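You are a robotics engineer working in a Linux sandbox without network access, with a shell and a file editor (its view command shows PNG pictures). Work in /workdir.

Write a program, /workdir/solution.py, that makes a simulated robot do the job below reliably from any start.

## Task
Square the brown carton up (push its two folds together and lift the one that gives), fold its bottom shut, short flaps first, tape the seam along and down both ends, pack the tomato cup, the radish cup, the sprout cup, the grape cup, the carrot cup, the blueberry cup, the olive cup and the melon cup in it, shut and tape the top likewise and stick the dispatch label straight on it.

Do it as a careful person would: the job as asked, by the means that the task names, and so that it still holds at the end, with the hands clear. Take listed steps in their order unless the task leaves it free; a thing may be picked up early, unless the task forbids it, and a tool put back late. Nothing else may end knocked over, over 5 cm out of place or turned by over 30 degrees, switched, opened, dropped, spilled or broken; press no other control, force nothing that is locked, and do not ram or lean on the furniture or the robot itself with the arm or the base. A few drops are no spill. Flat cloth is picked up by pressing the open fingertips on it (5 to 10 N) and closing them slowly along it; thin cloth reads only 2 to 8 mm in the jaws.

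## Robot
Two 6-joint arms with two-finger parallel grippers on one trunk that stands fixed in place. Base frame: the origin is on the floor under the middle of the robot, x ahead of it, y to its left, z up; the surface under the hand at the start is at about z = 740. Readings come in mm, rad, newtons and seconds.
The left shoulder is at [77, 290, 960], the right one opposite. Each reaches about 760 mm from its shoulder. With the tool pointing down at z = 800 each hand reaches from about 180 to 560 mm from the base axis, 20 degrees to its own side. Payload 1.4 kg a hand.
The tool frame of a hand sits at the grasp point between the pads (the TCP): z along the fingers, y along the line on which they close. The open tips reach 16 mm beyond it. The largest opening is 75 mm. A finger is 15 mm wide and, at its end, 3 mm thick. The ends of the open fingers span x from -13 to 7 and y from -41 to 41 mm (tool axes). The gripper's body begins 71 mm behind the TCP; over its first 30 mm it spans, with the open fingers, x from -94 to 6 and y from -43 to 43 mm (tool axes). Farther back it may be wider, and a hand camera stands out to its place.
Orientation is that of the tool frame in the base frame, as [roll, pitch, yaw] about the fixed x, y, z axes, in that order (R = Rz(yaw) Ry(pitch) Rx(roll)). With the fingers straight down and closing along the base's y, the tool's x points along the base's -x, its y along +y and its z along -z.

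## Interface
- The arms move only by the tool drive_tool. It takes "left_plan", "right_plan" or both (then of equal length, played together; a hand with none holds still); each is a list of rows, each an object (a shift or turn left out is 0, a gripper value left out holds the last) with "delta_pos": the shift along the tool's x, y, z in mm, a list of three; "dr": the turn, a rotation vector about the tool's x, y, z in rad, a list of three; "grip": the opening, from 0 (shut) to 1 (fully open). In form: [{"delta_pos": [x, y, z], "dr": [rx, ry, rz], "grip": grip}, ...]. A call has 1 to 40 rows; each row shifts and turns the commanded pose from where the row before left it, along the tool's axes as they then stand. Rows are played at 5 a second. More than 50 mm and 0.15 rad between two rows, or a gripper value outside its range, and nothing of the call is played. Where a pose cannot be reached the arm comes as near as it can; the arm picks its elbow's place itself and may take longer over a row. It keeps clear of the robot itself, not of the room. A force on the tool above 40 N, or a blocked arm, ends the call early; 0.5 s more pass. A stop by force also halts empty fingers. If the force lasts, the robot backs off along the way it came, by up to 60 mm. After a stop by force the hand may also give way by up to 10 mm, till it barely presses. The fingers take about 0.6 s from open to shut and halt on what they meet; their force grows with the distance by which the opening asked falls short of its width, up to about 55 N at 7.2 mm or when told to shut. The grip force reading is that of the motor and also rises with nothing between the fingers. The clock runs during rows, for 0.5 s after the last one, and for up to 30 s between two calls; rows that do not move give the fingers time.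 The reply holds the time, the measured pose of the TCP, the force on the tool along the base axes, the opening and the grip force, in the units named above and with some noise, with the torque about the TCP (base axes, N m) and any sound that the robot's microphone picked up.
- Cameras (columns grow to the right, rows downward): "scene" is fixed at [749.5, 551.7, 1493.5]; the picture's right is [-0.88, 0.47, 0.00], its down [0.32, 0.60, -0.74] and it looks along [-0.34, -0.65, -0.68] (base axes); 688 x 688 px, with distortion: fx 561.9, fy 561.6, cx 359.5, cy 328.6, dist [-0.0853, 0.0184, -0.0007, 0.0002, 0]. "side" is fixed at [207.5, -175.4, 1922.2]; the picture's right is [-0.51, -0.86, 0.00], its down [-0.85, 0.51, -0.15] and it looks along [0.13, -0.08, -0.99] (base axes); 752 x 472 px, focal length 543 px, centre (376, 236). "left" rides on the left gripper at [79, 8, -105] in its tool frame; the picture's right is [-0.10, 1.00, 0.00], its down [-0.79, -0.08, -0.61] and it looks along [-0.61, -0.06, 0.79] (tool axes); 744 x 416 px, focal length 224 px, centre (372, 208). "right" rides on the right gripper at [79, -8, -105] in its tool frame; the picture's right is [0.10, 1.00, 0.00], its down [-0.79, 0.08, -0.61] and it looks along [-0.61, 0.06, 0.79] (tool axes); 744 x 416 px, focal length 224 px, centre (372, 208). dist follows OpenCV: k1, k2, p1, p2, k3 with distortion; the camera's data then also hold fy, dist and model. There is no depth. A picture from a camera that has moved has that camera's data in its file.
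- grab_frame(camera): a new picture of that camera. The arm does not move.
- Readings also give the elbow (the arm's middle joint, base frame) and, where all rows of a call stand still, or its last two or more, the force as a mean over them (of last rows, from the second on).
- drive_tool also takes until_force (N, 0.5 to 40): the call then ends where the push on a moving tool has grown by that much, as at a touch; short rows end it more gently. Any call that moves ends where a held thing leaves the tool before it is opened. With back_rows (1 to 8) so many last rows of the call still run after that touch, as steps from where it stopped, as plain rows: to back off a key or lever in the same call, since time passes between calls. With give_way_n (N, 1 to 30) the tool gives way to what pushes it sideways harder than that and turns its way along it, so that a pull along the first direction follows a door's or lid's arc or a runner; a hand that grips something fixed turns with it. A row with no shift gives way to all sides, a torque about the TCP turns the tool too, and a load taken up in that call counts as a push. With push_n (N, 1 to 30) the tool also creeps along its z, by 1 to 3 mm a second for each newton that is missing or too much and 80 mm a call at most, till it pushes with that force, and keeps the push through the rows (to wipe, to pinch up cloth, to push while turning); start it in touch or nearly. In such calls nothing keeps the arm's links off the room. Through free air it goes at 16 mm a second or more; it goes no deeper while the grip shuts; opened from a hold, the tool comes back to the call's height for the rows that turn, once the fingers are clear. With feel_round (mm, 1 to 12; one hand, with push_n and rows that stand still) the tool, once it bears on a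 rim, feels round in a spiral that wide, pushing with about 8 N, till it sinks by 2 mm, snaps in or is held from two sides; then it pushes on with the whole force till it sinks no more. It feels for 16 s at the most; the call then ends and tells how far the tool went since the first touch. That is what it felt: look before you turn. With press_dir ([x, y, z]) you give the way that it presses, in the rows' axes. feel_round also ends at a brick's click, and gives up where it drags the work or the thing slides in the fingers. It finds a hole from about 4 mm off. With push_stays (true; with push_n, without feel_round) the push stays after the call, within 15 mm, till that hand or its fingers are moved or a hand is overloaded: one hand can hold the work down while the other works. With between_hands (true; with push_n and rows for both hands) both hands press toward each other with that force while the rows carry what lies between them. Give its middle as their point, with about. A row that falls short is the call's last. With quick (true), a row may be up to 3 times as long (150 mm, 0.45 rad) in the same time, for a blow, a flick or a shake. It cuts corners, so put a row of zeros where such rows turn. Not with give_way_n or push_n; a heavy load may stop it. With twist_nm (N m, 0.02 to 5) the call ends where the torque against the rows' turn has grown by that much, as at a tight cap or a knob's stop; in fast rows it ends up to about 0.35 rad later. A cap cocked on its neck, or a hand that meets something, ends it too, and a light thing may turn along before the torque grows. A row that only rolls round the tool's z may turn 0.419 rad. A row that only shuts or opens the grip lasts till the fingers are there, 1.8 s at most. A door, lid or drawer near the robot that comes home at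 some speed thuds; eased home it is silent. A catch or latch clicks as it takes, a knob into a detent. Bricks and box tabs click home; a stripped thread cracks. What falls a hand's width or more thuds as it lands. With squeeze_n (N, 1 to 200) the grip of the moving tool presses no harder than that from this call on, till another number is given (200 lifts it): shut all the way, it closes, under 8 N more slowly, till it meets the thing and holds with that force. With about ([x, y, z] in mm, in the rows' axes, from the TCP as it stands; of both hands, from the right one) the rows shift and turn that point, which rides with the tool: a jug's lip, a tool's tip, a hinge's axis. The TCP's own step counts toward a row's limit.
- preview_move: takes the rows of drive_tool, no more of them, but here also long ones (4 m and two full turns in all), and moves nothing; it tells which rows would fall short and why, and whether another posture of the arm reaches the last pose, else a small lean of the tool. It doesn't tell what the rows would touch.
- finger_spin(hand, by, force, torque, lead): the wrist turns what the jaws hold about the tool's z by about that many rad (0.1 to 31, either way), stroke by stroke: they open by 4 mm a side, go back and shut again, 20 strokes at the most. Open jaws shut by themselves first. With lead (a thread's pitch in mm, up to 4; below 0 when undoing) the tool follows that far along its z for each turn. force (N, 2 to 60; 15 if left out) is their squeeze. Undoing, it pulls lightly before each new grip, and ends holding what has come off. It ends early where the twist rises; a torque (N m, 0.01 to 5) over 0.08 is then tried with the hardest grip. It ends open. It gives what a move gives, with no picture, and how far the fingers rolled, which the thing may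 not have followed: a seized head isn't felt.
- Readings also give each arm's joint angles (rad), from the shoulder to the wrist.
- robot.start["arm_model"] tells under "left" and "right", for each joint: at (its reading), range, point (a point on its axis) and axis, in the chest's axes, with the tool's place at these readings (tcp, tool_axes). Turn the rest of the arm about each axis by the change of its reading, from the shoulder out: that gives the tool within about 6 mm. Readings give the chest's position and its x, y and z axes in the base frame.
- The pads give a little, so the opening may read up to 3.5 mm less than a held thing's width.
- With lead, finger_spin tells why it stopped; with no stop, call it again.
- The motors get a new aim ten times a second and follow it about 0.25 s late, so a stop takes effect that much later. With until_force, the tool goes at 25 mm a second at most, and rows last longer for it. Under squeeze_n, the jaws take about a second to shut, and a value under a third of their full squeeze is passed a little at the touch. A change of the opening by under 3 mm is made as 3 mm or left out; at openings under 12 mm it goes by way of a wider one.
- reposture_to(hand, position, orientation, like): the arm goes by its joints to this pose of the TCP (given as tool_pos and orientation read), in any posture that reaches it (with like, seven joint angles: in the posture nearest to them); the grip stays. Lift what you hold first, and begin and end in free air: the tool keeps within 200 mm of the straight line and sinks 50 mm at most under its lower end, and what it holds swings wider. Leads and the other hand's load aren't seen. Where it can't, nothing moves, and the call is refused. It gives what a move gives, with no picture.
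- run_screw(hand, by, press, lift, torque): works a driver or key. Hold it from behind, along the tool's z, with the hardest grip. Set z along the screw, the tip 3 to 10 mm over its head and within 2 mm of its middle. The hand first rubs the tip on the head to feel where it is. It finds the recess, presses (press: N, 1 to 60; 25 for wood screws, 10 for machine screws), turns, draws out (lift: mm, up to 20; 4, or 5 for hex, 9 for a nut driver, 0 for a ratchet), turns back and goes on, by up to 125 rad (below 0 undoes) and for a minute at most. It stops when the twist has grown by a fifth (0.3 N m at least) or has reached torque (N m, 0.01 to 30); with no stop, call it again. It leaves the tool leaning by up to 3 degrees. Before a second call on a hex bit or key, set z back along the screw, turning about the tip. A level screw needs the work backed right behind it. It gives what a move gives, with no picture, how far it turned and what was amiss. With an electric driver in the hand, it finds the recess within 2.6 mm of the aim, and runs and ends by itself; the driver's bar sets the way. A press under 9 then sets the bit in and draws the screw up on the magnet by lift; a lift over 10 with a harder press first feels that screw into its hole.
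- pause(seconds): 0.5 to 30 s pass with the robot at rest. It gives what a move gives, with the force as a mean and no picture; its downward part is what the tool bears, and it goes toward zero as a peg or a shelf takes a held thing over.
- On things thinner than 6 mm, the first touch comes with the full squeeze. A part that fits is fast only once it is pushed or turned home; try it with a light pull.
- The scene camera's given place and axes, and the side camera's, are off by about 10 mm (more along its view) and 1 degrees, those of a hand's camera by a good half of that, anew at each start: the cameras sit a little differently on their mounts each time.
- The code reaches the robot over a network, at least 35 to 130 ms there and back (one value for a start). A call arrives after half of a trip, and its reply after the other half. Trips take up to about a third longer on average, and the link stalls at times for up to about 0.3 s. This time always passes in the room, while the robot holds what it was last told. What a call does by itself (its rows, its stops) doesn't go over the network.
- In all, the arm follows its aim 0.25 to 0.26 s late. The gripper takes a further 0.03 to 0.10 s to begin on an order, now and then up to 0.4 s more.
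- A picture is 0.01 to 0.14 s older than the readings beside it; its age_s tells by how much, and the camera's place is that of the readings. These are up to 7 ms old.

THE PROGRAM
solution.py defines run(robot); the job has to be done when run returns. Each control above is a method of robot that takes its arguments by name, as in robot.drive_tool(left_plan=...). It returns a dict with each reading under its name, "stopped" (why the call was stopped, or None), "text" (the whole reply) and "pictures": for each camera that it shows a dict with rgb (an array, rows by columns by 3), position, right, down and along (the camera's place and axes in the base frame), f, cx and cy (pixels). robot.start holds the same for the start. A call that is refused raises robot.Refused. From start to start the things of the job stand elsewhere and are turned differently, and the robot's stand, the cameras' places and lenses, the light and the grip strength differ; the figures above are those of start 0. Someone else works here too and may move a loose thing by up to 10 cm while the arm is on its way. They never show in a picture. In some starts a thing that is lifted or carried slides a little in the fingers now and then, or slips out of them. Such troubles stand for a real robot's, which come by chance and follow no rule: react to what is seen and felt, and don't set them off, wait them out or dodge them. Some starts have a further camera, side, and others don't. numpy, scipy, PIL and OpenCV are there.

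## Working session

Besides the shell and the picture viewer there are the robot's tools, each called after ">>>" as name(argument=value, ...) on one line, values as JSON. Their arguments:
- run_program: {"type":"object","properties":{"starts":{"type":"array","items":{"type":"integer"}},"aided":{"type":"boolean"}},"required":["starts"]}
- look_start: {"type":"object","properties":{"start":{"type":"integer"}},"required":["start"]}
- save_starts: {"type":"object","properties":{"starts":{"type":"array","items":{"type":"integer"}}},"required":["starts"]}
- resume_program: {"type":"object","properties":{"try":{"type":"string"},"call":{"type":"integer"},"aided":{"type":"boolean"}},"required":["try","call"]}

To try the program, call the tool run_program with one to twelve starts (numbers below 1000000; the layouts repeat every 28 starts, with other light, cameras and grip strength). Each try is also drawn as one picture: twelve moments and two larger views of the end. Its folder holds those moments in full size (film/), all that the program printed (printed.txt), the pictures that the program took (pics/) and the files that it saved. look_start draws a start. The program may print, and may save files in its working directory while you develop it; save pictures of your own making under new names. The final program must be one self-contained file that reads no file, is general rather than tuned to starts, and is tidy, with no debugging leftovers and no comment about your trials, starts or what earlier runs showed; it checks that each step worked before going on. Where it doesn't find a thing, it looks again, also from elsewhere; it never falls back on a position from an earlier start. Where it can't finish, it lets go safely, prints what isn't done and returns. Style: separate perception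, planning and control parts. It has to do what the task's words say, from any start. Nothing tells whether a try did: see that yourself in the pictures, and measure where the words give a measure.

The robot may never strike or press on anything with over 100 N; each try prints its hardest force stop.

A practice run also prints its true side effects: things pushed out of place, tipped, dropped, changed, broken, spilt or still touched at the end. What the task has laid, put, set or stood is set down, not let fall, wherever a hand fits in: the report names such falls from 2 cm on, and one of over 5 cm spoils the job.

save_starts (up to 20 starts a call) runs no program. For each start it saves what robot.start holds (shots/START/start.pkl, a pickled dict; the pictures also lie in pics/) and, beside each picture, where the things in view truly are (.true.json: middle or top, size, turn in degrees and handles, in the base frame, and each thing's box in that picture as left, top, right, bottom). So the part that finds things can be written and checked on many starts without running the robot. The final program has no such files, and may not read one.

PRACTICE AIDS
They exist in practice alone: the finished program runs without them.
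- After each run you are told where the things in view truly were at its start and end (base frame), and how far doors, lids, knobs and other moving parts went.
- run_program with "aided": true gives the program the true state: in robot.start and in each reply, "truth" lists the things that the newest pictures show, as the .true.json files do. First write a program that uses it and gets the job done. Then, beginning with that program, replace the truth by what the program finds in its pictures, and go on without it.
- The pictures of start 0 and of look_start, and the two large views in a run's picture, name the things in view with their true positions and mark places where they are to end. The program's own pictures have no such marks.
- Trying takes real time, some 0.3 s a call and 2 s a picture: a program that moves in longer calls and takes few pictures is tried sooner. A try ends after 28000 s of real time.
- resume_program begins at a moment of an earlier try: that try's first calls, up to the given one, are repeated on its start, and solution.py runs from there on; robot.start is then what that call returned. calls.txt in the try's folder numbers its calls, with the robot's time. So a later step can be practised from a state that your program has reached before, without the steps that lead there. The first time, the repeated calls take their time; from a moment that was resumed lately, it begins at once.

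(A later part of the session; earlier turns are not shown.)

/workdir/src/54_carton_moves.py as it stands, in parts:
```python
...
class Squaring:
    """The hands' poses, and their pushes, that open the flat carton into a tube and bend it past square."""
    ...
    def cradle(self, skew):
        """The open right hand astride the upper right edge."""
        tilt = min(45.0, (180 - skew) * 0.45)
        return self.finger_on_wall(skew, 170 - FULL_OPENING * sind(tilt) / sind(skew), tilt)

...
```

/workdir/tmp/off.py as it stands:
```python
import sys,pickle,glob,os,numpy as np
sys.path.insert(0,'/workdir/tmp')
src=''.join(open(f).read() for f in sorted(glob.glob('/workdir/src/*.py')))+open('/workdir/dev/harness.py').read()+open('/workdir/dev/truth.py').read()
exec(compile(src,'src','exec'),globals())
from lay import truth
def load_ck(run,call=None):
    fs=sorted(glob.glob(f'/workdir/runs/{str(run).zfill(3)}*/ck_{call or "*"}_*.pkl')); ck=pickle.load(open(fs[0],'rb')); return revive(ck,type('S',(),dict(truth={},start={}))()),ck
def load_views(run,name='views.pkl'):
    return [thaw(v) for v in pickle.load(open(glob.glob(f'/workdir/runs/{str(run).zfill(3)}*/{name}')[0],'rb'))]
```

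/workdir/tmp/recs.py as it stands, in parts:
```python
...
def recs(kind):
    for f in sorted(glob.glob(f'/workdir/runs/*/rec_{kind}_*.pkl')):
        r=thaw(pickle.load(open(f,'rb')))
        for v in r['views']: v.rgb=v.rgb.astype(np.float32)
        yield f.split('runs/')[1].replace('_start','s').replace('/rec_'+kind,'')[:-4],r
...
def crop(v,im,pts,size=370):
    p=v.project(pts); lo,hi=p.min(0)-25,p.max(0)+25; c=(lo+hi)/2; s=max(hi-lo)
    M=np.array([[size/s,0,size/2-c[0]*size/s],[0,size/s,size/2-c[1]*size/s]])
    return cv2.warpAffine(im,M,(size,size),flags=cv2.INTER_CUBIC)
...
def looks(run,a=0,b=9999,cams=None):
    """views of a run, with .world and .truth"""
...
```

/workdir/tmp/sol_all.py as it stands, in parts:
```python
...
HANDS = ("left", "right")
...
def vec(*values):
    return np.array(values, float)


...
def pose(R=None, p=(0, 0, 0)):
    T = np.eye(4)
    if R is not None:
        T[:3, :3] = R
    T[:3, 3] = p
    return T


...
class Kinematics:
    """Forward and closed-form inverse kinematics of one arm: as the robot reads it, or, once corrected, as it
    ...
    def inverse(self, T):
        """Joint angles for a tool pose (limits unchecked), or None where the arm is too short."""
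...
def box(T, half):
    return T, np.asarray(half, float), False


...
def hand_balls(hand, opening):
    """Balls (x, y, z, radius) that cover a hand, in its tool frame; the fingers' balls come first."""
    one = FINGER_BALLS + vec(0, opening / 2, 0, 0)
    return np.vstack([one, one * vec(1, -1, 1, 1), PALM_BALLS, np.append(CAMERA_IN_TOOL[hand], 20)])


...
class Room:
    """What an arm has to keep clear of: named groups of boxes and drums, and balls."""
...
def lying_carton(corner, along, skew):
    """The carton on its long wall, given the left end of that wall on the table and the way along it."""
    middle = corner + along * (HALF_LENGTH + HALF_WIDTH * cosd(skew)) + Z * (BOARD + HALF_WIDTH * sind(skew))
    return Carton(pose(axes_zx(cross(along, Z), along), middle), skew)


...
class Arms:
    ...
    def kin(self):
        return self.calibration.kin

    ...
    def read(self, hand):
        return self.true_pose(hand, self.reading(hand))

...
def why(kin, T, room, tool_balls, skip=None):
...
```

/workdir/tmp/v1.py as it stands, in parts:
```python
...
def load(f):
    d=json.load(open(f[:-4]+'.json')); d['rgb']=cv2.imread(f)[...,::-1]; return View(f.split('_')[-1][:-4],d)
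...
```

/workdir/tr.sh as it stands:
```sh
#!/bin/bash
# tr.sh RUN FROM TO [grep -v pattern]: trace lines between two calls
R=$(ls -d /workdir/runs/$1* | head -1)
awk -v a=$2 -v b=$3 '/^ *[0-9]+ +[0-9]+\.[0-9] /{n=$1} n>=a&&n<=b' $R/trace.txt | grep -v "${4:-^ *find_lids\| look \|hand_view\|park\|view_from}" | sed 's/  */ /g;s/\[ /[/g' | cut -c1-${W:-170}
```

```bash
cd /workdir; F="find_lids\|File\|\^\^\|_cup\| look \|let_go\|hand_view\|park\|true at"; echo "--- 29"; W=150 ./tr.sh 102_start29 178 198 "$F" | head -24; for s in 61 94 138; do echo "--- $s"; grep "??" runs/102_start$s/trace.txt | head -2 | cut -c1-170; done; echo; W=160 ./tr.sh 102_start94 156 172 "find_lids\| look \|hand_view\|park" | head -16
```

```text
--- 29
178 341.2 bend_past_squa:2362 L[402 55 769] e[-3 1 2] a1 F[-3 2 2] o0.0 
179 342.0 bend_past_squa:2363 L[404 55 766] e[-2 1 2] a1 F[-5 1 1] o0.0 
180 342.8 bend_past_squa:2364 L[403 46 763] e[-4 2 1] a1 F[-5 2 2] o0.0 
181 346.9 bend_past_squa:2365 R[395 -366 925] e[0 1 0] a0 F[-3 4 0] o74.8 
182 348.5 bend_past_squa:2366 R[395 -311 878] e[0 -2 0] a0 F[1 -2 0] o74.8 
183 349.9 lean_on:2359 R[394 -276 885] e[1 -2 -2] a1 F[4 -5 -1] o74.8 
184 351.3 lean_on:2359 R[394 -246 900] e[0 -2 -2] a1 F[4 -4 -1] o74.8 
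185 352.7 lean_on:2359 R[401 -212 900] e[8 -4 6] a3 F[1 -13 8] o75.2 
186 353.9 lean_on:2359 R[403 -188 902] e[18 -3 15] a6 F[-2 -22 22] o75.6 
187 355.7 bend_past_squa:2371 L[403 85 796] e[-3 -142 -159] a19 F[1 -1 0] o0.0 stopped in row 4 (right hand): the held thing left the tool; the comman
188 358.6 bend_past_squa:2371 L[404 223 947] e[-2 -5 -8] a1 F[5 -1 0] o0.0 R[403 -179 901] e[18 6 15] a6 F[0 -4 18] o75.2 
189 360.0 lean_on:2359 R[397 -138 902] e[11 14 18] a7 F[-2 -7 15] o75.2 
190 361.6 lean_on:2359 R[401 -90 899] e[11 24 26] a10 F[-4 -11 23] o75.2 
191 363.0 lean_on:2359 R[414 -52 906] e[22 35 54] a18 F[-2 0 5] o74.8 stopped in row 4 (right hand): the force on the tool passed its limit at 41 N (t
193 376.2 bend_past_squa:2376 R[391 -286 966] e[-5 -6 2] a4 F[-4 4 -2] o74.8 
195 380.9 anchor left
198 386.2 anchor right
--- 61
      ?? brace:2581 left [335. -16. 964.] j3 0.56 near flap/b11 26 arm 20: no clear way for the left arm
      ?? leave_gun:2303 right [ 296. -466.  859.] j5 0.28 table/b36 67 arm 312: no clear way for the right arm
--- 94
      ?? hook_short_flaps:2447 right [ 480. -197. 1016.] j3 -0.08 right flap/b0 25 arm 217: a pose is out of the right arm's reach
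      ?? hook_short_flaps:2447 right [ 479. -197. 1016.] j3 -0.07 right flap/b0 25 arm 220: a pose is out of the right arm's reach
--- 138
      ?? cut:2597 left [ 300.  520. 1000.] j3 0.04 robot/b44 85 arm 76: no clear way for the left arm
      ?? leave_gun:2303 right [ 281. -473.  859.] j5 0.28 table/b36 67 arm 332: no clear way for the right arm

 fit_carton 0.98 at [446. -82. 829.] yaw -94 pitch 90 roll 0 skew 93 up [1, 2, 3, 1] low [0, 0, 0, 0]
 true at [445. -81. 828.] yaw -94 pitch 90 roll 0 skew 93 up [0, 0, 3, 0] low [0, 0, 0, 0]
 ===== stand_up
158 338.8 stand_up:2388 L[292 -1 936] e[-1 0 -2] a0 F[-1 0 3] o55.0 
159 340.4 stand_up:2389 L[343 -31 928] e[1 2 1] a1 F[-2 3 2] o55.0 
160 341.7 stand_up:2390 L[344 -31 928] e[2 1 1] a1 F[-1 -1 0] o2.8 
161 346.3 stand_up:2394 L[502 -43 1000] e[29 -5 20] a10 F[3 0 7] o2.8 
162 347.1 let_go:1930 L[501 -43 1000] e[28 -5 20] a10 F[2 3 6] o2.8 
163 348.4 let_go:1931 L[476 -37 981] e[3 1 0] a1 F[6 -4 3] o49.8 
164 349.8 stand_up:2397 L[463 -11 1026] e[2 0 -1] a0 F[1 -1 -3] o49.8 
 fit_carton 0.89 at [427. -60. 874.] yaw -74 pitch 0 roll 0 skew 86 up [1, 2, 0, 3] low [0, 0, 0, 0]
 true at [426. -61. 874.] yaw -74 pitch 0 roll 0 skew 86 up [0, 2, 0, 1] low [1, 0, 0, 0]
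 ===== seal_bottom
171 363.4 hook_short_fla:2447 L[367 74 1018] e[0 0 1] a1 F[2 -1 1] o55.8 
 ?? hook_short_flaps:2447 right [480. -197. 1016.] j3 -0.08 right flap/b0 25 arm 217: a pose is out of the right arm's reach
172 365.7 withdraw:1939 L[354 102 1090] e[1 3 -3] a0 F[0 -1 -4] o55.8 
```

```bash
cd /workdir; sed -n '/^class PathPlanner/,/^def strain/p' src/50*.py; cat src/56*.py; ./tr.sh 102_start29 160 178 "find_lids\| look \|hand_view\|park" | tail -9; ./tr.sh 102_start138 200 216 "find_lids\| look \|hand_view\|park\|let_go" | cut -c1-110
```

```text
class PathPlanner:
    """Free moves of one arm in joint space: straight if that is clear, else by two random trees."""

    WEIGHTS = vec(1.0, 1.0, 0.8, 0.55, 0.5, 0.4)

    def __init__(self, kin, room, tool_balls, seed=0):
        self.kin, self.room, self.tool_balls = kin, room, tool_balls
        self.random = np.random.default_rng(seed)
        self.low, self.high = kin.low + 0.1, kin.high - 0.1
        self.low[4], self.high[4], self.high[2] = kin.low[4] + 0.2, kin.high[4] - 0.2, kin.high[2] - 0.35
        self.ends, self.margin = [], 0.0

    def clearance(self, q):
        return self.room.clearance(arm_balls(self.kin, q, self.tool_balls))

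    def distance(self, a, b):
        return np.sqrt((((a - b) * self.WEIGHTS) ** 2).sum(-1))

    def free(self, q):
        """Near the ends the path may be as tight as they are; elsewhere it keeps the margin."""
        need = min([self.margin] + [c - 1 + 60 * self.distance(q, end) for end, c in self.ends])
        return self.clearance(q) >= need

    def open_between(self, a, b):
        count = max(1, math.ceil(self.distance(a, b) / 0.035))
        order = sorted(range(1, count + 1), key=lambda k: -(k & -k))
        return all(self.free(a + (b - a) * k / count) for k in order)

    def plan(self, start, goal):
        self.ends = [(start, self.clearance(start)), (goal, self.clearance(goal))]
        for self.margin, rounds in ((35, 250), (20, 500), (8, 1500)):
            path = [start, goal] if self.open_between(start, goal) else self.grow(start, goal, rounds)
            if path:
                return self.shorten(path)
        return None

    def sample(self, start, goal, spread):
        middle = start + (goal - start) * self.random.random()
        return np.clip(middle + self.random.normal(0, spread, 6) / np.sqrt(self.WEIGHTS), self.low, self.high)

    def grow(self, start, goal, rounds):
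        trees = [([start], [-1]), ([goal], [-1])]
        for k in range(rounds):
            mine, other = trees[k % 2], trees[1 - k % 2]
            target = self.sample(start, goal, self.random.choice([0.15, 0.3, 0.6]))
            if self.extend(mine, target, 2) is not None and self.extend(other, mine[0][-1], 30):
                halves = []
                for nodes, parents in trees:
                    chain, at = [], len(nodes) - 1
                    while at >= 0:
                        chain.append(nodes[at])
                        at = parents[at]
                    halves.append(chain)
                return halves[0][::-1] + halves[1][1:]
        return None

    def extend(self, tree, target, steps):
        """True if the tree has reached the target, False if it came nearer, None if it is stuck."""
        nodes, parents = tree
        at, result = int(np.argmin(self.distance(np.array(nodes), target))), None
        for _ in range(steps):
            far = self.distance(nodes[at], target)
            q = nodes[at] + (target - nodes[at]) * min(1.0, 0.16 / max(far, 1e-9))
            if not self.open_between(nodes[at], q):
                break
            nodes.append(q)
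            parents.append(at)
            at, result = len(nodes) - 1, far <= 0.16
            if result:
                break
        return result

    def shorten(self, path):
        for _ in range(40 if len(path) > 2 else 0):
            if len(path) < 3:
                break
            i, j = sorted(self.random.choice(len(path) - 1, 2, replace=False))
            a = path[i] + (path[i + 1] - path[i]) * self.random.random()
            b = path[j] + (path[j + 1] - path[j]) * self.random.random()
            if self.open_between(path[i], path[j + 1]):
                path = path[:i + 1] + path[j + 1:]
            elif self.open_between(a, b):
                path = path[:i + 1] + [a, b] + path[j + 1:]
        return path


def strain(kin, T, room, tool_balls, skip=None, want=25.0):


# ======================================================== planning: the tape's way

def tape_touch(carton, grip, face, s, slope, off=0.0):
    """The gun's roller on the carton: `s` mm down the right or left wall, at x = s on the top, or `s` degrees round
    an edge. The gun's handle leads, and rises from the level by `slope` degrees."""
    top, end = HALF_HEIGHT + BOARD / 2, HALF_LENGTH + BOARD
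    spot, normal = {"right": (vec(end, 0, top - s), X), "right edge": (vec(end, 0, top), X * cosd(s) + Z * sind(s)),
                    "top": (vec(s, 0, top), Z), "left edge": (vec(-end, 0, top), Z * cosd(s) - X * sind(s)),
                    "left": (vec(-end, 0, top - s), -X)}[face]
    u, v = X * cosd(slope) - Z * sind(slope), X * sind(slope) + Z * cosd(slope)
    G = carton.T @ tool_at(spot + normal * (ROLLER_RADIUS + off), np.column_stack([u, v, cross(u, v)]), ROLLER)
    return Touch(G @ grip, apply(G, ROLLER), -carton.T[:3, :3] @ normal, None)


def plan_brace(kin, carton, room, others):
    """Where the left hand's shut fingers press on the top, well clear of the other arm's balls."""
    balls = hand_balls("left", 0)

    def brace(p):
        return tool_at(apply(carton.T, [p[3], p[4], HALF_HEIGHT + BOARD]), attitude(*p[:3]), TIP)

    def cost(p):
        value, arm = strain(kin, brace(p), room, balls, FINGER_ENDS, 12)
        crowded = 0 if arm is None else 1 - ball_gap(arm, others) / 60
        return max(value, crowded) + max(0, abs(p[3]) - 105, abs(p[4]) - 70, 42 - abs(p[4])) / 10 + max(0, 65 - p[1]) / 40

    seeds = [(head, pitch, roll, x, y) for head in (-90, -45, 0) for pitch in (60, 85) for roll in (-60, 0, 60)
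             for x in (-90, 0) for y in (60, -60)]
    p, value = minimise(cost, seeds, (15, 8, 20, 20, 10), rounds=20)
    return brace(p), value
166 320.4 squeeze:2322 L[407 50 768] e[0 6 -4] a2 F[2 3 0] o0.0 R[405 -162 911] e[-5 -10 -1] a2 F[-5 -4 0] o0.0 
167 322.4 squeeze:2322 L[406 55 766] e[0 -1 1] a0 F[0 0 0] o0.0 R[407 -243 908] e[-1 -2 -1] a1 F[-2 0 -1] o0.0 
168 324.1 squeeze:2322 L[406 55 766] e[0 -1 1] a0 F[-1 0 2] o0.0 R[408 -302 883] e[-1 0 0] a1 F[-6 3 -1] o0.0 
169 325.7 squeeze:2322 L[405 55 765] e[-1 -1 1] a0 F[0 0 1] o0.0 R[408 -347 835] e[-1 0 0] a0 F[3 -1 0] o0.0 
170 327.3 pop:2349 R[409 -397 882] e[0 0 -2] a1 F[1 0 -2] o0.0 
 fit_carton 0.95 at [405. -154. 803.] yaw -91 pitch 90 roll 0 skew 44 up [0, 1, 1, -1] low [0, 0, 0, 0]
 true at [405. -155. 802.] yaw -90 pitch 90 roll 0 skew 44 up [0, 0, 1, 0] low [0, 0, 0, 0]
177 339.8 bend_past_squa:2361 L[402 69 814] e[-2 1 1] a0 F[0 1 2] o0.0 
178 341.2 bend_past_squa:2362 L[402 55 769] e[-3 1 2] a1 F[-3 2 2] o0.0 
 fit_carton 0.91 at [411. -74. 829.] yaw -95 pitch 90 roll 0 skew 93 up [0, 1, 1, 0] low [0, 0, 0, 0]
 true at [411. -74. 828.] yaw -95 pitch 90 roll 0 skew 93 up [0, 0, 1, 0] low [0, 0, 0, 0]
 ===== stand_up
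203 391.8 stand_up:2388 R[253 -38 941] e[-1 -2 0] a1 F[-2 0 4] o55.0 
204 393.4 stand_up:2389 R[308 -18 929] e[-1 -2 0] a0 F[-2 -3 2] o55.0 
205 394.7 stand_up:2390 R[308 -16 931] e[-1 -1 2] a1 F[-1 -2 1] o2.8 
206 399.7 stand_up:2394 R[494 -24 999] e[23 6 19] a8 F[5 1 9] o2.8 
209 403.2 stand_up:2397 R[459 -51 1028] e[0 1 -1] a0 F[4 4 1] o49.8 
 fit_carton 0.91 at [410. -79. 874.] yaw -80 pitch 0 roll 0 skew 87 up [1, 2, 0, 3] low [0, 0, 0, 0]
 true at [408. -78. 874.] yaw -80 pitch -0 roll 0 skew 86 up [0, 0, 0, 2] low [0, 0, 0, 0]
 ===== seal_bottom
216 413.5 hook_short_fla:2447 L[364 60 1017] e[-1 -1 1] a1 F[4 0 3] o56.0 
```

```bash
cd /workdir; ls runs/102_start29/film; ./tr.sh 102_start94 138 152 "find_lids\| look \|hand_view\|park" | grep "lean_on\|bend_" | cut -c1-90; cat > tmp/a.py <<'E'
exec(open('/workdir/tmp/recs.py').read())
st=pickle.load(open('shots/0/start.pkl','rb')); kin={h:Kinematics(st,h) for h in HANDS}
for run,a in (('102_start29',176),('102_start94',137),('102_start61',160)):
    w=looks(run,a-12,a)[-1].world; c=lying_carton(vec(405,31,740),-Y,44) if '29' in run else None
    if c is None: continue
    P=Squaring(c,pose(None,[400,-80,0]))
    for sk in (85,97,110,125,138):
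        T,pl=P.cradle(sk); print(sk,why(kin['right'],T,Room({'a':[box(pose(None,[0,0,-999]),[1,1,1])]}),hand_balls('right',75)),np.round(kin['right'].inverse(T),2))
E
python3 tmp/a.py
```

```text
00_0s.png
01_25s.png
02_56s.png
03_84s.png
04_112s.png
05_160s.png
06_187s.png
07_234s.png
08_266s.png
09_315s.png
10_354s.png
11_396s.png
138 284.9 bend_past_squa:2364 L[447 42 764] e[1 1 0] a0 F[-6 2 2] o0.0 
139 288.4 bend_past_squa:2365 R[413 -371 923] e[1 -1 0] a1 F[-1 1 2] o75.0 
140 290.0 bend_past_squa:2366 R[418 -312 877] e[2 -1 0] a0 F[4 -4 0] o75.0 
141 291.3 lean_on:2359 R[419 -277 884] e[2 -3 -3] a1 F[4 -4 -2] o75.0 
142 292.7 lean_on:2359 R[419 -246 901] e[1 -2 -1] a0 F[0 -3 0] o75.0 
143 294.2 lean_on:2359 R[422 -206 900] e[2 2 6] a2 F[5 -3 4] o75.0 
144 295.4 lean_on:2359 R[423 -177 899] e[11 9 14] a5 F[5 -2 8] o75.0 
145 298.5 bend_past_squa:2371 L[462 224 954] e[1 -1 -1] a0 F[-10 0 -3] o0.0 
146 299.9 lean_on:2359 R[426 -145 892] e[9 8 9] a4 F[-2 0 4] o75.0 
147 301.4 lean_on:2359 R[428 -112 876] e[5 4 4] a2 F[4 1 1] o75.0 
148 302.8 lean_on:2359 R[435 -80 863] e[9 7 12] a4 F[-3 -7 16] o75.0 
150 315.5 bend_past_squa:2376 R[420 -283 963] e[2 -2 -2] a0 F[-2 2 -2] o75.0 
85 j4 0.81 a/b11 1911 [-0.1  0.2  2.1  0.4  0.8  0.2]
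97 j2 0.93 a/b11 1913 [0.  0.2 2.1 0.4 1.  0.3]
110 j2 0.95 a/b11 1908 [0.2 0.2 2.1 0.4 1.1 0.4]
125 j2 0.99 a/b11 1893 [0.3 0.2 2.1 0.3 1.3 0.5]
138 j2 1.05 a/b11 1874 [0.5 0.3 2.  0.3 1.4 0.5]
```

```bash
cd /workdir; python3 - <<'E'
from PIL import Image; import glob
fs=sorted(glob.glob('runs/102_start29/film/*'))
ims=[Image.open(f).convert('RGB') for f in fs[-3:-1]]+[Image.open(sorted(glob.glob('runs/102_start29/pics/*_scene.png'))[-3]).convert('RGB')]
o=Image.new('RGB',(1320,440))
for k,i in enumerate(ims): w,h=i.size; o.paste(i.crop((w*.2,h*.1,w*.9,h*.8)).resize((440,440)),(440*k,0))
o.save('tmp/m.png')
E
```

```text
(no output)
```

View /workdir/tmp/m.png

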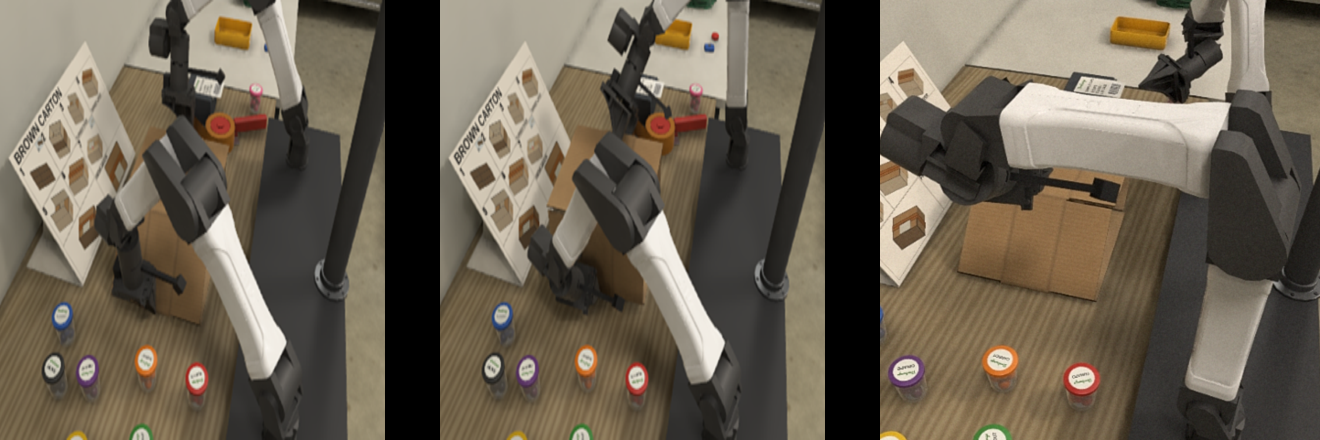

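```bash
cd /workdir; F="find_lids\| look \|hand_view\|park\|File\|\^\^"; W=130 ./tr.sh 102_start61 272 290 "$F" | head -16; W=130 ./tr.sh 102_start138 372 390 "$F" | head -14; cat src/30_body.py | sed -n '/^class Room/,/^def ball_gap/p'
```

```text
272 568.6 roll:2549 R[429 -169 1131] e[9 1 45] a11 F[-1 -4 4] o21.6 heard: rip, rip
273 573.4 run_along:2571 L[425 123 984] e[1 -1 1] a0 F[4 -2 -2] o34.4 
274 578.8 run_along:2572 L[300 521 1002] e[0 1 2] a1 F[1 0 1] o0.0 
275 583.8 roll:2549 R[413 -45 1124] e[3 -4 27] a5 F[-2 -4 3] o21.6 heard: rip, rip
276 587.9 roll:2549 R[401 52 1102] e[0 -6 14] a5 F[-2 -6 4] o21.6 heard: rip, rip
277 591.5 roll:2549 R[396 133 1071] e[1 -7 10] a7 F[-2 -8 2] o21.6 heard: rip, rip
278 593.9 roll:2549 R[388 180 1048] e[0 -6 12] a7 F[-2 -9 3] o21.6 heard: rip, rip
279 599.2 brace:2581 L[381 3 1080] e[46 19 115] a28 F[-3 3 -2] o0.0 left hand out of reach, approached as far as the arm can: row 
280 601.4 brace:2581 L[446 122 1137] e[-1 1 2] a1 F[-5 2 -6] o0.0 
281 603.6 brace:2581 L[365 -53 1069] e[30 -37 105] a30 F[-3 3 -2] o0.0 left hand out of reach, approached as far as the arm can: r
282 605.8 brace:2581 L[432 51 1116] e[1 -4 -2] a1 F[-3 1 -4] o0.0 
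283 609.4 brace:2581 L[284 -114 1000] e[-52 -98 36] a31 F[3 -4 2] o0.0 left hand out of reach, approached as far as the arm can: r
284 611.6 brace:2581 L[401 -95 1043] e[-2 -1 -4] a1 F[3 -3 1] o0.0 
 ?? brace:2581 left [335. -16. 964.] j3 0.56 near flap/b11 26 arm 20: no clear way for the left arm
285 612.4 let_go:1930 L[401 -95 1043] e[-2 -1 -4] a1 F[2 -2 3] o0.0 
286 613.6 let_go:1931 L[401 -96 1044] e[-2 -2 -3] a1 F[-4 3 -2] o15.2 
372 771.0 roll:2549 R[357 212 1046] e[1 -6 11] a7 F[-2 -10 3] o21.8 heard: rip
373 777.0 brace:2581 L[333 38 967] e[1 1 2] a0 F[0 1 2] o0.0 
374 780.0 brace:2582 L[328 42 934] e[24 -12 17] a7 F[1 -2 23] o0.0 
375 780.7 roll:2549 R[355 214 1046] e[1 -6 11] a7 F[-1 -8 2] o21.8 
376 781.9 roll:2549 R[354 218 1048] e[1 -3 -3] a1 F[-2 -7 0] o21.8 right hand out of reach, approached as far as the arm can: row 
377 782.7 roll:2549 R[354 218 1048] e[9 -28 19] a1 F[-2 -7 0] o21.8 right hand out of reach, approached as far as the arm can: row
378 783.5 roll:2549 R[354 218 1048] e[3 -5 28] a9 F[-1 -7 0] o21.8 right hand out of reach, approached as far as the arm can: row 
379 784.2 roll:2549 R[354 218 1048] e[4 -5 58] a9 F[-1 -6 0] o21.8 right hand out of reach, approached as far as the arm can: row 
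380 786.8 roll:2549 R[352 224 1018] e[2 1 57] a4 F[-1 -6 5] o21.8 right hand out of reach, approached as far as the arm can: row 1
381 787.8 roll:2549 R[351 224 1020] e[6 -21 46] a11 F[0 0 5] o21.8 right hand out of reach, approached as far as the arm can: row 
382 788.5 cut:2596 L[327 42 934] e[0 0 -25] a0 F[1 0 23] o0.0 left hand out of reach, approached as far as the arm can: row 1 (row
383 789.5 cut:2597 L[327 42 934] e[27 -478 -66] a62 F[1 -2 22] o0.0 left hand out of reach, approached as far as the arm can: row 
384 790.3 cut:2597 L[328 42 934] e[0 0 0] a0 F[0 0 21] o0.0 
385 791.6 cut:2597 L[327 41 934] e[27 -479 -66] a63 F[0 1 21] o0.0 left hand out of reach, approached as far as the arm can: row 1
class Room:
    """What an arm has to keep clear of: named groups of boxes and drums, and balls."""

    def __init__(self, groups, balls=None):
        self.groups = groups
        shapes = [s for group in groups.values() for s in group]
        self.names = [name for name, group in groups.items() for _ in group]
        self.axes = np.array([s[0][:3, :3] for s in shapes])
        self.offsets = np.einsum("sj,sjk->sk", np.array([s[0][:3, 3] for s in shapes]), self.axes)[:, None]
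        self.halves = np.array([s[1] for s in shapes])[:, None]
        self.round = np.array([s[2] for s in shapes])
        self.balls = balls

    def without(self, *names):
        return Room({k: v for k, v in self.groups.items() if k not in names}, self.balls)

    def plus(self, **groups):
        return Room({**self.groups, **groups}, self.balls)

    def gaps(self, balls):
        """The free distance from each shape (rows) to each ball (columns)."""
        local = np.abs(balls[:, :3] @ self.axes - self.offsets)
        local[self.round, :, 0] = np.hypot(local[self.round, :, 0], local[self.round, :, 1])
        local[self.round, :, 1] = 0
        out = local - self.halves
        return np.sqrt((np.maximum(out, 0) ** 2).sum(2)) + np.minimum(out.max(2), 0) - balls[:, 3]

    def clearance(self, balls):
        least = self.gaps(balls).min()
        return float(least if self.balls is None else min(least, ball_gap(balls, self.balls)))


def ball_gap(a, b):
```

```bash
cd /workdir; grep -h "^279 \|^281 \|^283 " runs/102_start61/trace.txt | sed 's/.*out of reach//' | cut -c1-200; grep -h "^376 \|^382 " runs/102_start138/trace.txt | sed 's/.*out of reach//'| cut -c1-200; sed -n '1,/^class Room/p' src/30_body.py
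```

```text
, approached as far as the arm can: row 20 (row 20: the arm would meet the other arm; short by 25.0 mm and 0
, approached as far as the arm can: row 7 (row 7: the arm would meet the other arm; short by 19.0 mm and 0.0
, approached as far as the arm can: row 10 (row 10: the arm would meet the other arm; short by 19.0 mm and 0
, approached as far as the arm can: row 3 (row 3: the arm would meet the other arm; short by 5.0 mm and 0.0
, approached as far as the arm can: row 1 (row 1: the arm would meet the other arm; short by 7.0 mm and 0.01


# ======================================================= models: the robot

TABLE = 740.0
TIP = vec(-3, 0, 16)
FULL_OPENING = 75.0
CAMERA_IN_TOOL = {"left": vec(79, 8, -105), "right": vec(79, -8, -105)}
FINGER_BALLS = np.array([[-3, 1, 12, 4.5], [-5, 2, 3, 9], [-5, 4, -12, 11], [-24, 3, -14, 9], [-6, 8, -32, 13],
                         [-27, 7, -34, 12], [-48, 5, -36, 10], [-6, 15, -58, 16], [-34, 15, -58, 16],
                         [-60, 14, -58, 16], [-83, 14, -62, 16]], float)
FINGERTIPS = [0, 1, len(FINGER_BALLS), len(FINGER_BALLS) + 1]
FINGER_ENDS = [k + n for n in (0, len(FINGER_BALLS)) for k in range(4)]
FINGERS = list(range(2 * len(FINGER_BALLS)))
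PALM_BALLS = np.array([[-12, 26, -84, 20], [-12, -26, -84, 20], [-76, 26, -84, 20], [-76, -26, -84, 20],
                       [-44, 18, -92, 28], [-44, -18, -92, 28], [-44, 0, -128, 35], [-44, 0, -166, 36],
                       [12, 0, -98, 14], [38, 0, -101, 9], [57, 0, -103, 9]], float)


def box(T, half):
    return T, np.asarray(half, float), False


def drum(T, radius, half_height):
    return T, vec(radius, radius, half_height), True


def hand_balls(hand, opening):
    """Balls (x, y, z, radius) that cover a hand, in its tool frame; the fingers' balls come first."""
    one = FINGER_BALLS + vec(0, opening / 2, 0, 0)
    return np.vstack([one, one * vec(1, -1, 1, 1), PALM_BALLS, np.append(CAMERA_IN_TOOL[hand], 20)])


def close_hand(hand, opening):
    """Like hand_balls, for tight places: the fingers as points on their edges."""
    edges = [np.linspace([x0, y0, 16, 0], [x1, y1, -57, 0], 11) for x0, x1 in ((-12, -96), (-5, -45), (2, 5))
             for y0, y1 in ((0, 0), (3.5, 27))]
    one = np.vstack(edges) + vec(0, opening / 2, 0, 0)
    return np.vstack([one, one * vec(1, -1, 1, 1), hand_balls(hand, opening)[len(FINGERS):]])


def placed(T, balls):
    return np.column_stack([apply(T, balls[:, :3]), balls[:, 3]])


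def arm_balls(kin, q, tool_balls):
    """Balls that cover the hand (first) and the moving links of an arm."""
    links = kin.chain(q)
    shoulder, elbow, pitch = (apply(links[k], kin.points[k + 1]) for k in range(3))
    wrist = apply(links[3], kin.wrist0)
    motor = wrist + 1.4 * (apply(links[3], kin.points[4]) - wrist)
    along = unit(pitch - elbow)
    knee = elbow + 14 * along + 56 * cross(along, links[0][:3, :3] @ kin.side0)
    centres = [motor, (motor + pitch) / 2] + [pitch + (knee - pitch) * s for s in (0, 0.2, 0.4, 0.6, 0.8, 1)] \
        + [elbow + (shoulder - elbow) * s for s in (0, 0.15, 0.3)]
    radii = [36, 36, 42, 38, 38, 42, 48, 48, 48, 42, 42]
    return np.vstack([placed(links[-1] @ kin.tool0, tool_balls), np.column_stack([centres, radii])])


class Room:
```

```bash
cd /workdir; wc -l src/*; cat mk.sh; cat dev/x8.py; cat dev/harness.py
```

```text
   167 src/10_geometry.py
   132 src/20_kinematics.py
   111 src/30_body.py
   152 src/35_things.py
   183 src/40_views.py
    93 src/42_calibration.py
   140 src/44_outlines.py
   139 src/46_finding.py
   167 src/50_paths.py
   146 src/52_grips.py
   239 src/54_carton_moves.py
    32 src/56_tape_moves.py
    36 src/58_label_moves.py
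   253 src/60_arms.py
   164 src/70_eyes.py
   153 src/72_handling.py
   219 src/74_carton_work.py
    82 src/76_taping.py
    42 src/78_labelling.py
   189 src/80_job.py
    16 src/90_run.py
  2855 total
#!/bin/bash
# usage: mk.sh exp.py  -> solution.py = src + harness + exp
cd /workdir; cat src/*.py dev/harness.py dev/truth.py "$@" > solution.py; python3 -m py_compile solution.py


def run(robot):
    steps(robot)


# ------------------------------------------------------------- dev harness
import sys, pickle, os, glob, time, traceback
np.set_printoptions(precision=1, suppress=True, linewidth=220)


class Spy:
    """Dev wrapper round the robot: logs calls, keeps the newest truth."""
    def __init__(self, robot):
        self.r = robot; self.Refused = robot.Refused; self.calls = 0; self.start = dict(robot.start); self.t = robot.start["t"]
        self.truth = {}; self.note(robot.start); self.dry = type(robot).__name__ == 'Fake'; self.arms = None; self.log = open("trace.txt", "w")
    def note(self, r):
        self.fresh = {t["name"]: t for t in r.get("truth", []) or []}
        self.truth.update(self.fresh); self.t = r.get("t", self.t)
    def grab_frame(self, camera):
        r = self.r.grab_frame(camera=camera); self.calls += 1; self.note(r)
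        c = self.fresh.get("brown carton")
        print("%3d %5.1f look %s" % (self.calls, self.t, camera), " ".join("%s=%d" % ("".join(w[0] for w in n.split()[2:]), t["now"]) for n, t in self.fresh.items() if "now" in t), (c["centre"], c["yaw"], c["tilt"]) if c else "", file=self.log, flush=True)
        return r
    def pause(self, **k):
        self.calls += 1; r = self.r.pause(**k); self.note(r); return r
    def reposture_to(self, **k):
        r = self.r.reposture_to(**k); self.calls += 1; self.t = r["t"]; print("%3d %5.1f anchor %s" % (self.calls, self.t, k["hand"]), file=self.log); return r
    def drive_tool(self, **k):
        r = self.r.drive_tool(**k); self.calls += 1; self.t = r["t"]
        f = sys._getframe(1)
        while f.f_code.co_name in ("drive", "play", "move", "both", "grip", "settle", "travel", "travel_logged") and f.f_back: f = f.f_back
        s = "%3d %5.1f %-16s" % (self.calls, r["t"], "%s:%d" % (f.f_code.co_name[:14], f.f_lineno))
        keep = self.arms.state; self.arms.state = r
        for h in HANDS:
            if h + "_plan" in k:
                T = self.arms.read(h); A = self.arms.aim[h]
                s += " %s%s e%s a%.0f F%s o%.1f" % (h[0].upper(), np.round(T[:3, 3]).astype(int), np.round(T[:3, 3] - A[:3, 3]).astype(int), math.degrees(gap(T, A)[1]), np.round(r[h + "_ft_force"]).astype(int), r[h + "_opening"])
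        self.arms.state = keep
        extra = [l for l in r["text"].split("\n") if l.strip() and not l.startswith(("t:", "left_", "right_", "stops so", "stopped in", "chest", "left joints", "right joints", "truth", "hardest"))]
        s += " " + (r["stopped"] or "")[:80] + " | ".join(extra)[:130]
        print(s, file=self.log, flush=True)
        if r["stopped"] and "until" not in " ".join(k): print(s[:27], r["stopped"][:60])
        return r


def signature(state):
    return tuple(np.round(list(state["left_tool_pos"]) + list(state["right_tool_pos"]), 0)), state["t"]


def checkpoint(job, name):
    """Saves all that is needed to go on from the newest call."""
    arms = job.arms; spy = arms.robot; cal = arms.calibration
    keep = cal.views, cal.sightings; cal.views, cal.sightings = [], []
    state = arms.state; arms.robot = None; arms.state = {k: v for k, v in state.items() if k != "pictures"}
    pickle.dump(dict(job=pickle_free({k: v for k, v in job.__dict__.items() if k in ("world", "arms") or type(v).__name__ not in globals() or type(v).__name__ in ("Carton", "Touch")}), calls=spy.calls, t=spy.t, sig=signature(state), name=name, cams=list(spy.start["pictures"]), truth=spy.truth), open("ck_%d_%s.pkl" % (spy.calls, name), "wb"))
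    arms.robot, arms.state = spy, state; cal.views, cal.sightings = keep
    print("[%s %d]" % (name, spy.calls), end=" ")


def pickle_free(o):
    """Objects of this file's classes as plain data."""
    if type(o).__name__ in globals() and hasattr(o, "__dict__") and not isinstance(o, type):
        return {"__cls": type(o).__name__, "d": pickle_free(o.__dict__)}
    if isinstance(o, dict): return {k: pickle_free(v) for k, v in o.items()}
    if isinstance(o, (list, tuple)): return type(o)(pickle_free(v) for v in o)
    return o


def thaw(o):
    if isinstance(o, dict) and "__cls" in o:
        x = object.__new__(globals()[o["__cls"]]); x.__dict__.update(thaw(o["d"])); return x
    if isinstance(o, dict): return {k: thaw(v) for k, v in o.items()}
    if isinstance(o, (list, tuple)): return type(o)(thaw(v) for v in o)
    return o


def ck_robot():
    class R: start = pickle.load(open("/workdir/shots/0/start.pkl", "rb"))
    return R


def revive(ck, spy):
    saved = thaw(ck["job"]); job = Job(ck_robot()); arms = job.arms
    job.world.__dict__.update(saved.pop("world").__dict__); arms.__dict__.update({k: v for k, v in saved.pop("arms").__dict__.items() if k != "world"}); job.__dict__.update(saved)
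    arms.load = {h: l if isinstance(l, Load) else NO_LOAD for h, l in arms.load.items()}
    arms.nominal = arms.calibration.nominal; arms.robot = spy; spy.calls = ck["calls"]; spy.truth = {**ck["truth"], **spy.truth}
    spy.start["pictures"] = dict.fromkeys(ck["cams"])
    return job


def begin(robot):
    """A new job, or the one saved at the moment that is resumed. Also gives the name of the last step done."""
    spy = Spy(robot); last = None
    if spy.dry and robot.ck: job, last = revive(robot.ck, spy), robot.ck["name"]
    elif robot.start["t"] < 0.01: job = Job(spy)
    else:
        cks = [pickle.load(open(f, "rb")) for f in sorted(glob.glob("/workdir/runs/*/ck_*.pkl"))[::-1]]
        ck = min(cks, key=lambda c: abs(c["t"] - robot.start["t"]) + norm(np.subtract(c["sig"][0], signature(robot.start)[0])))
        job, last = revive(ck, spy), ck["name"]
    spy.arms = job.arms
    return spy, job, last


def true_cups(spy):
    return {n[:-4]: vec(*t["centre"]) - Z * 30 for n, t in spy.truth.items() if n.endswith(" cup")}
```

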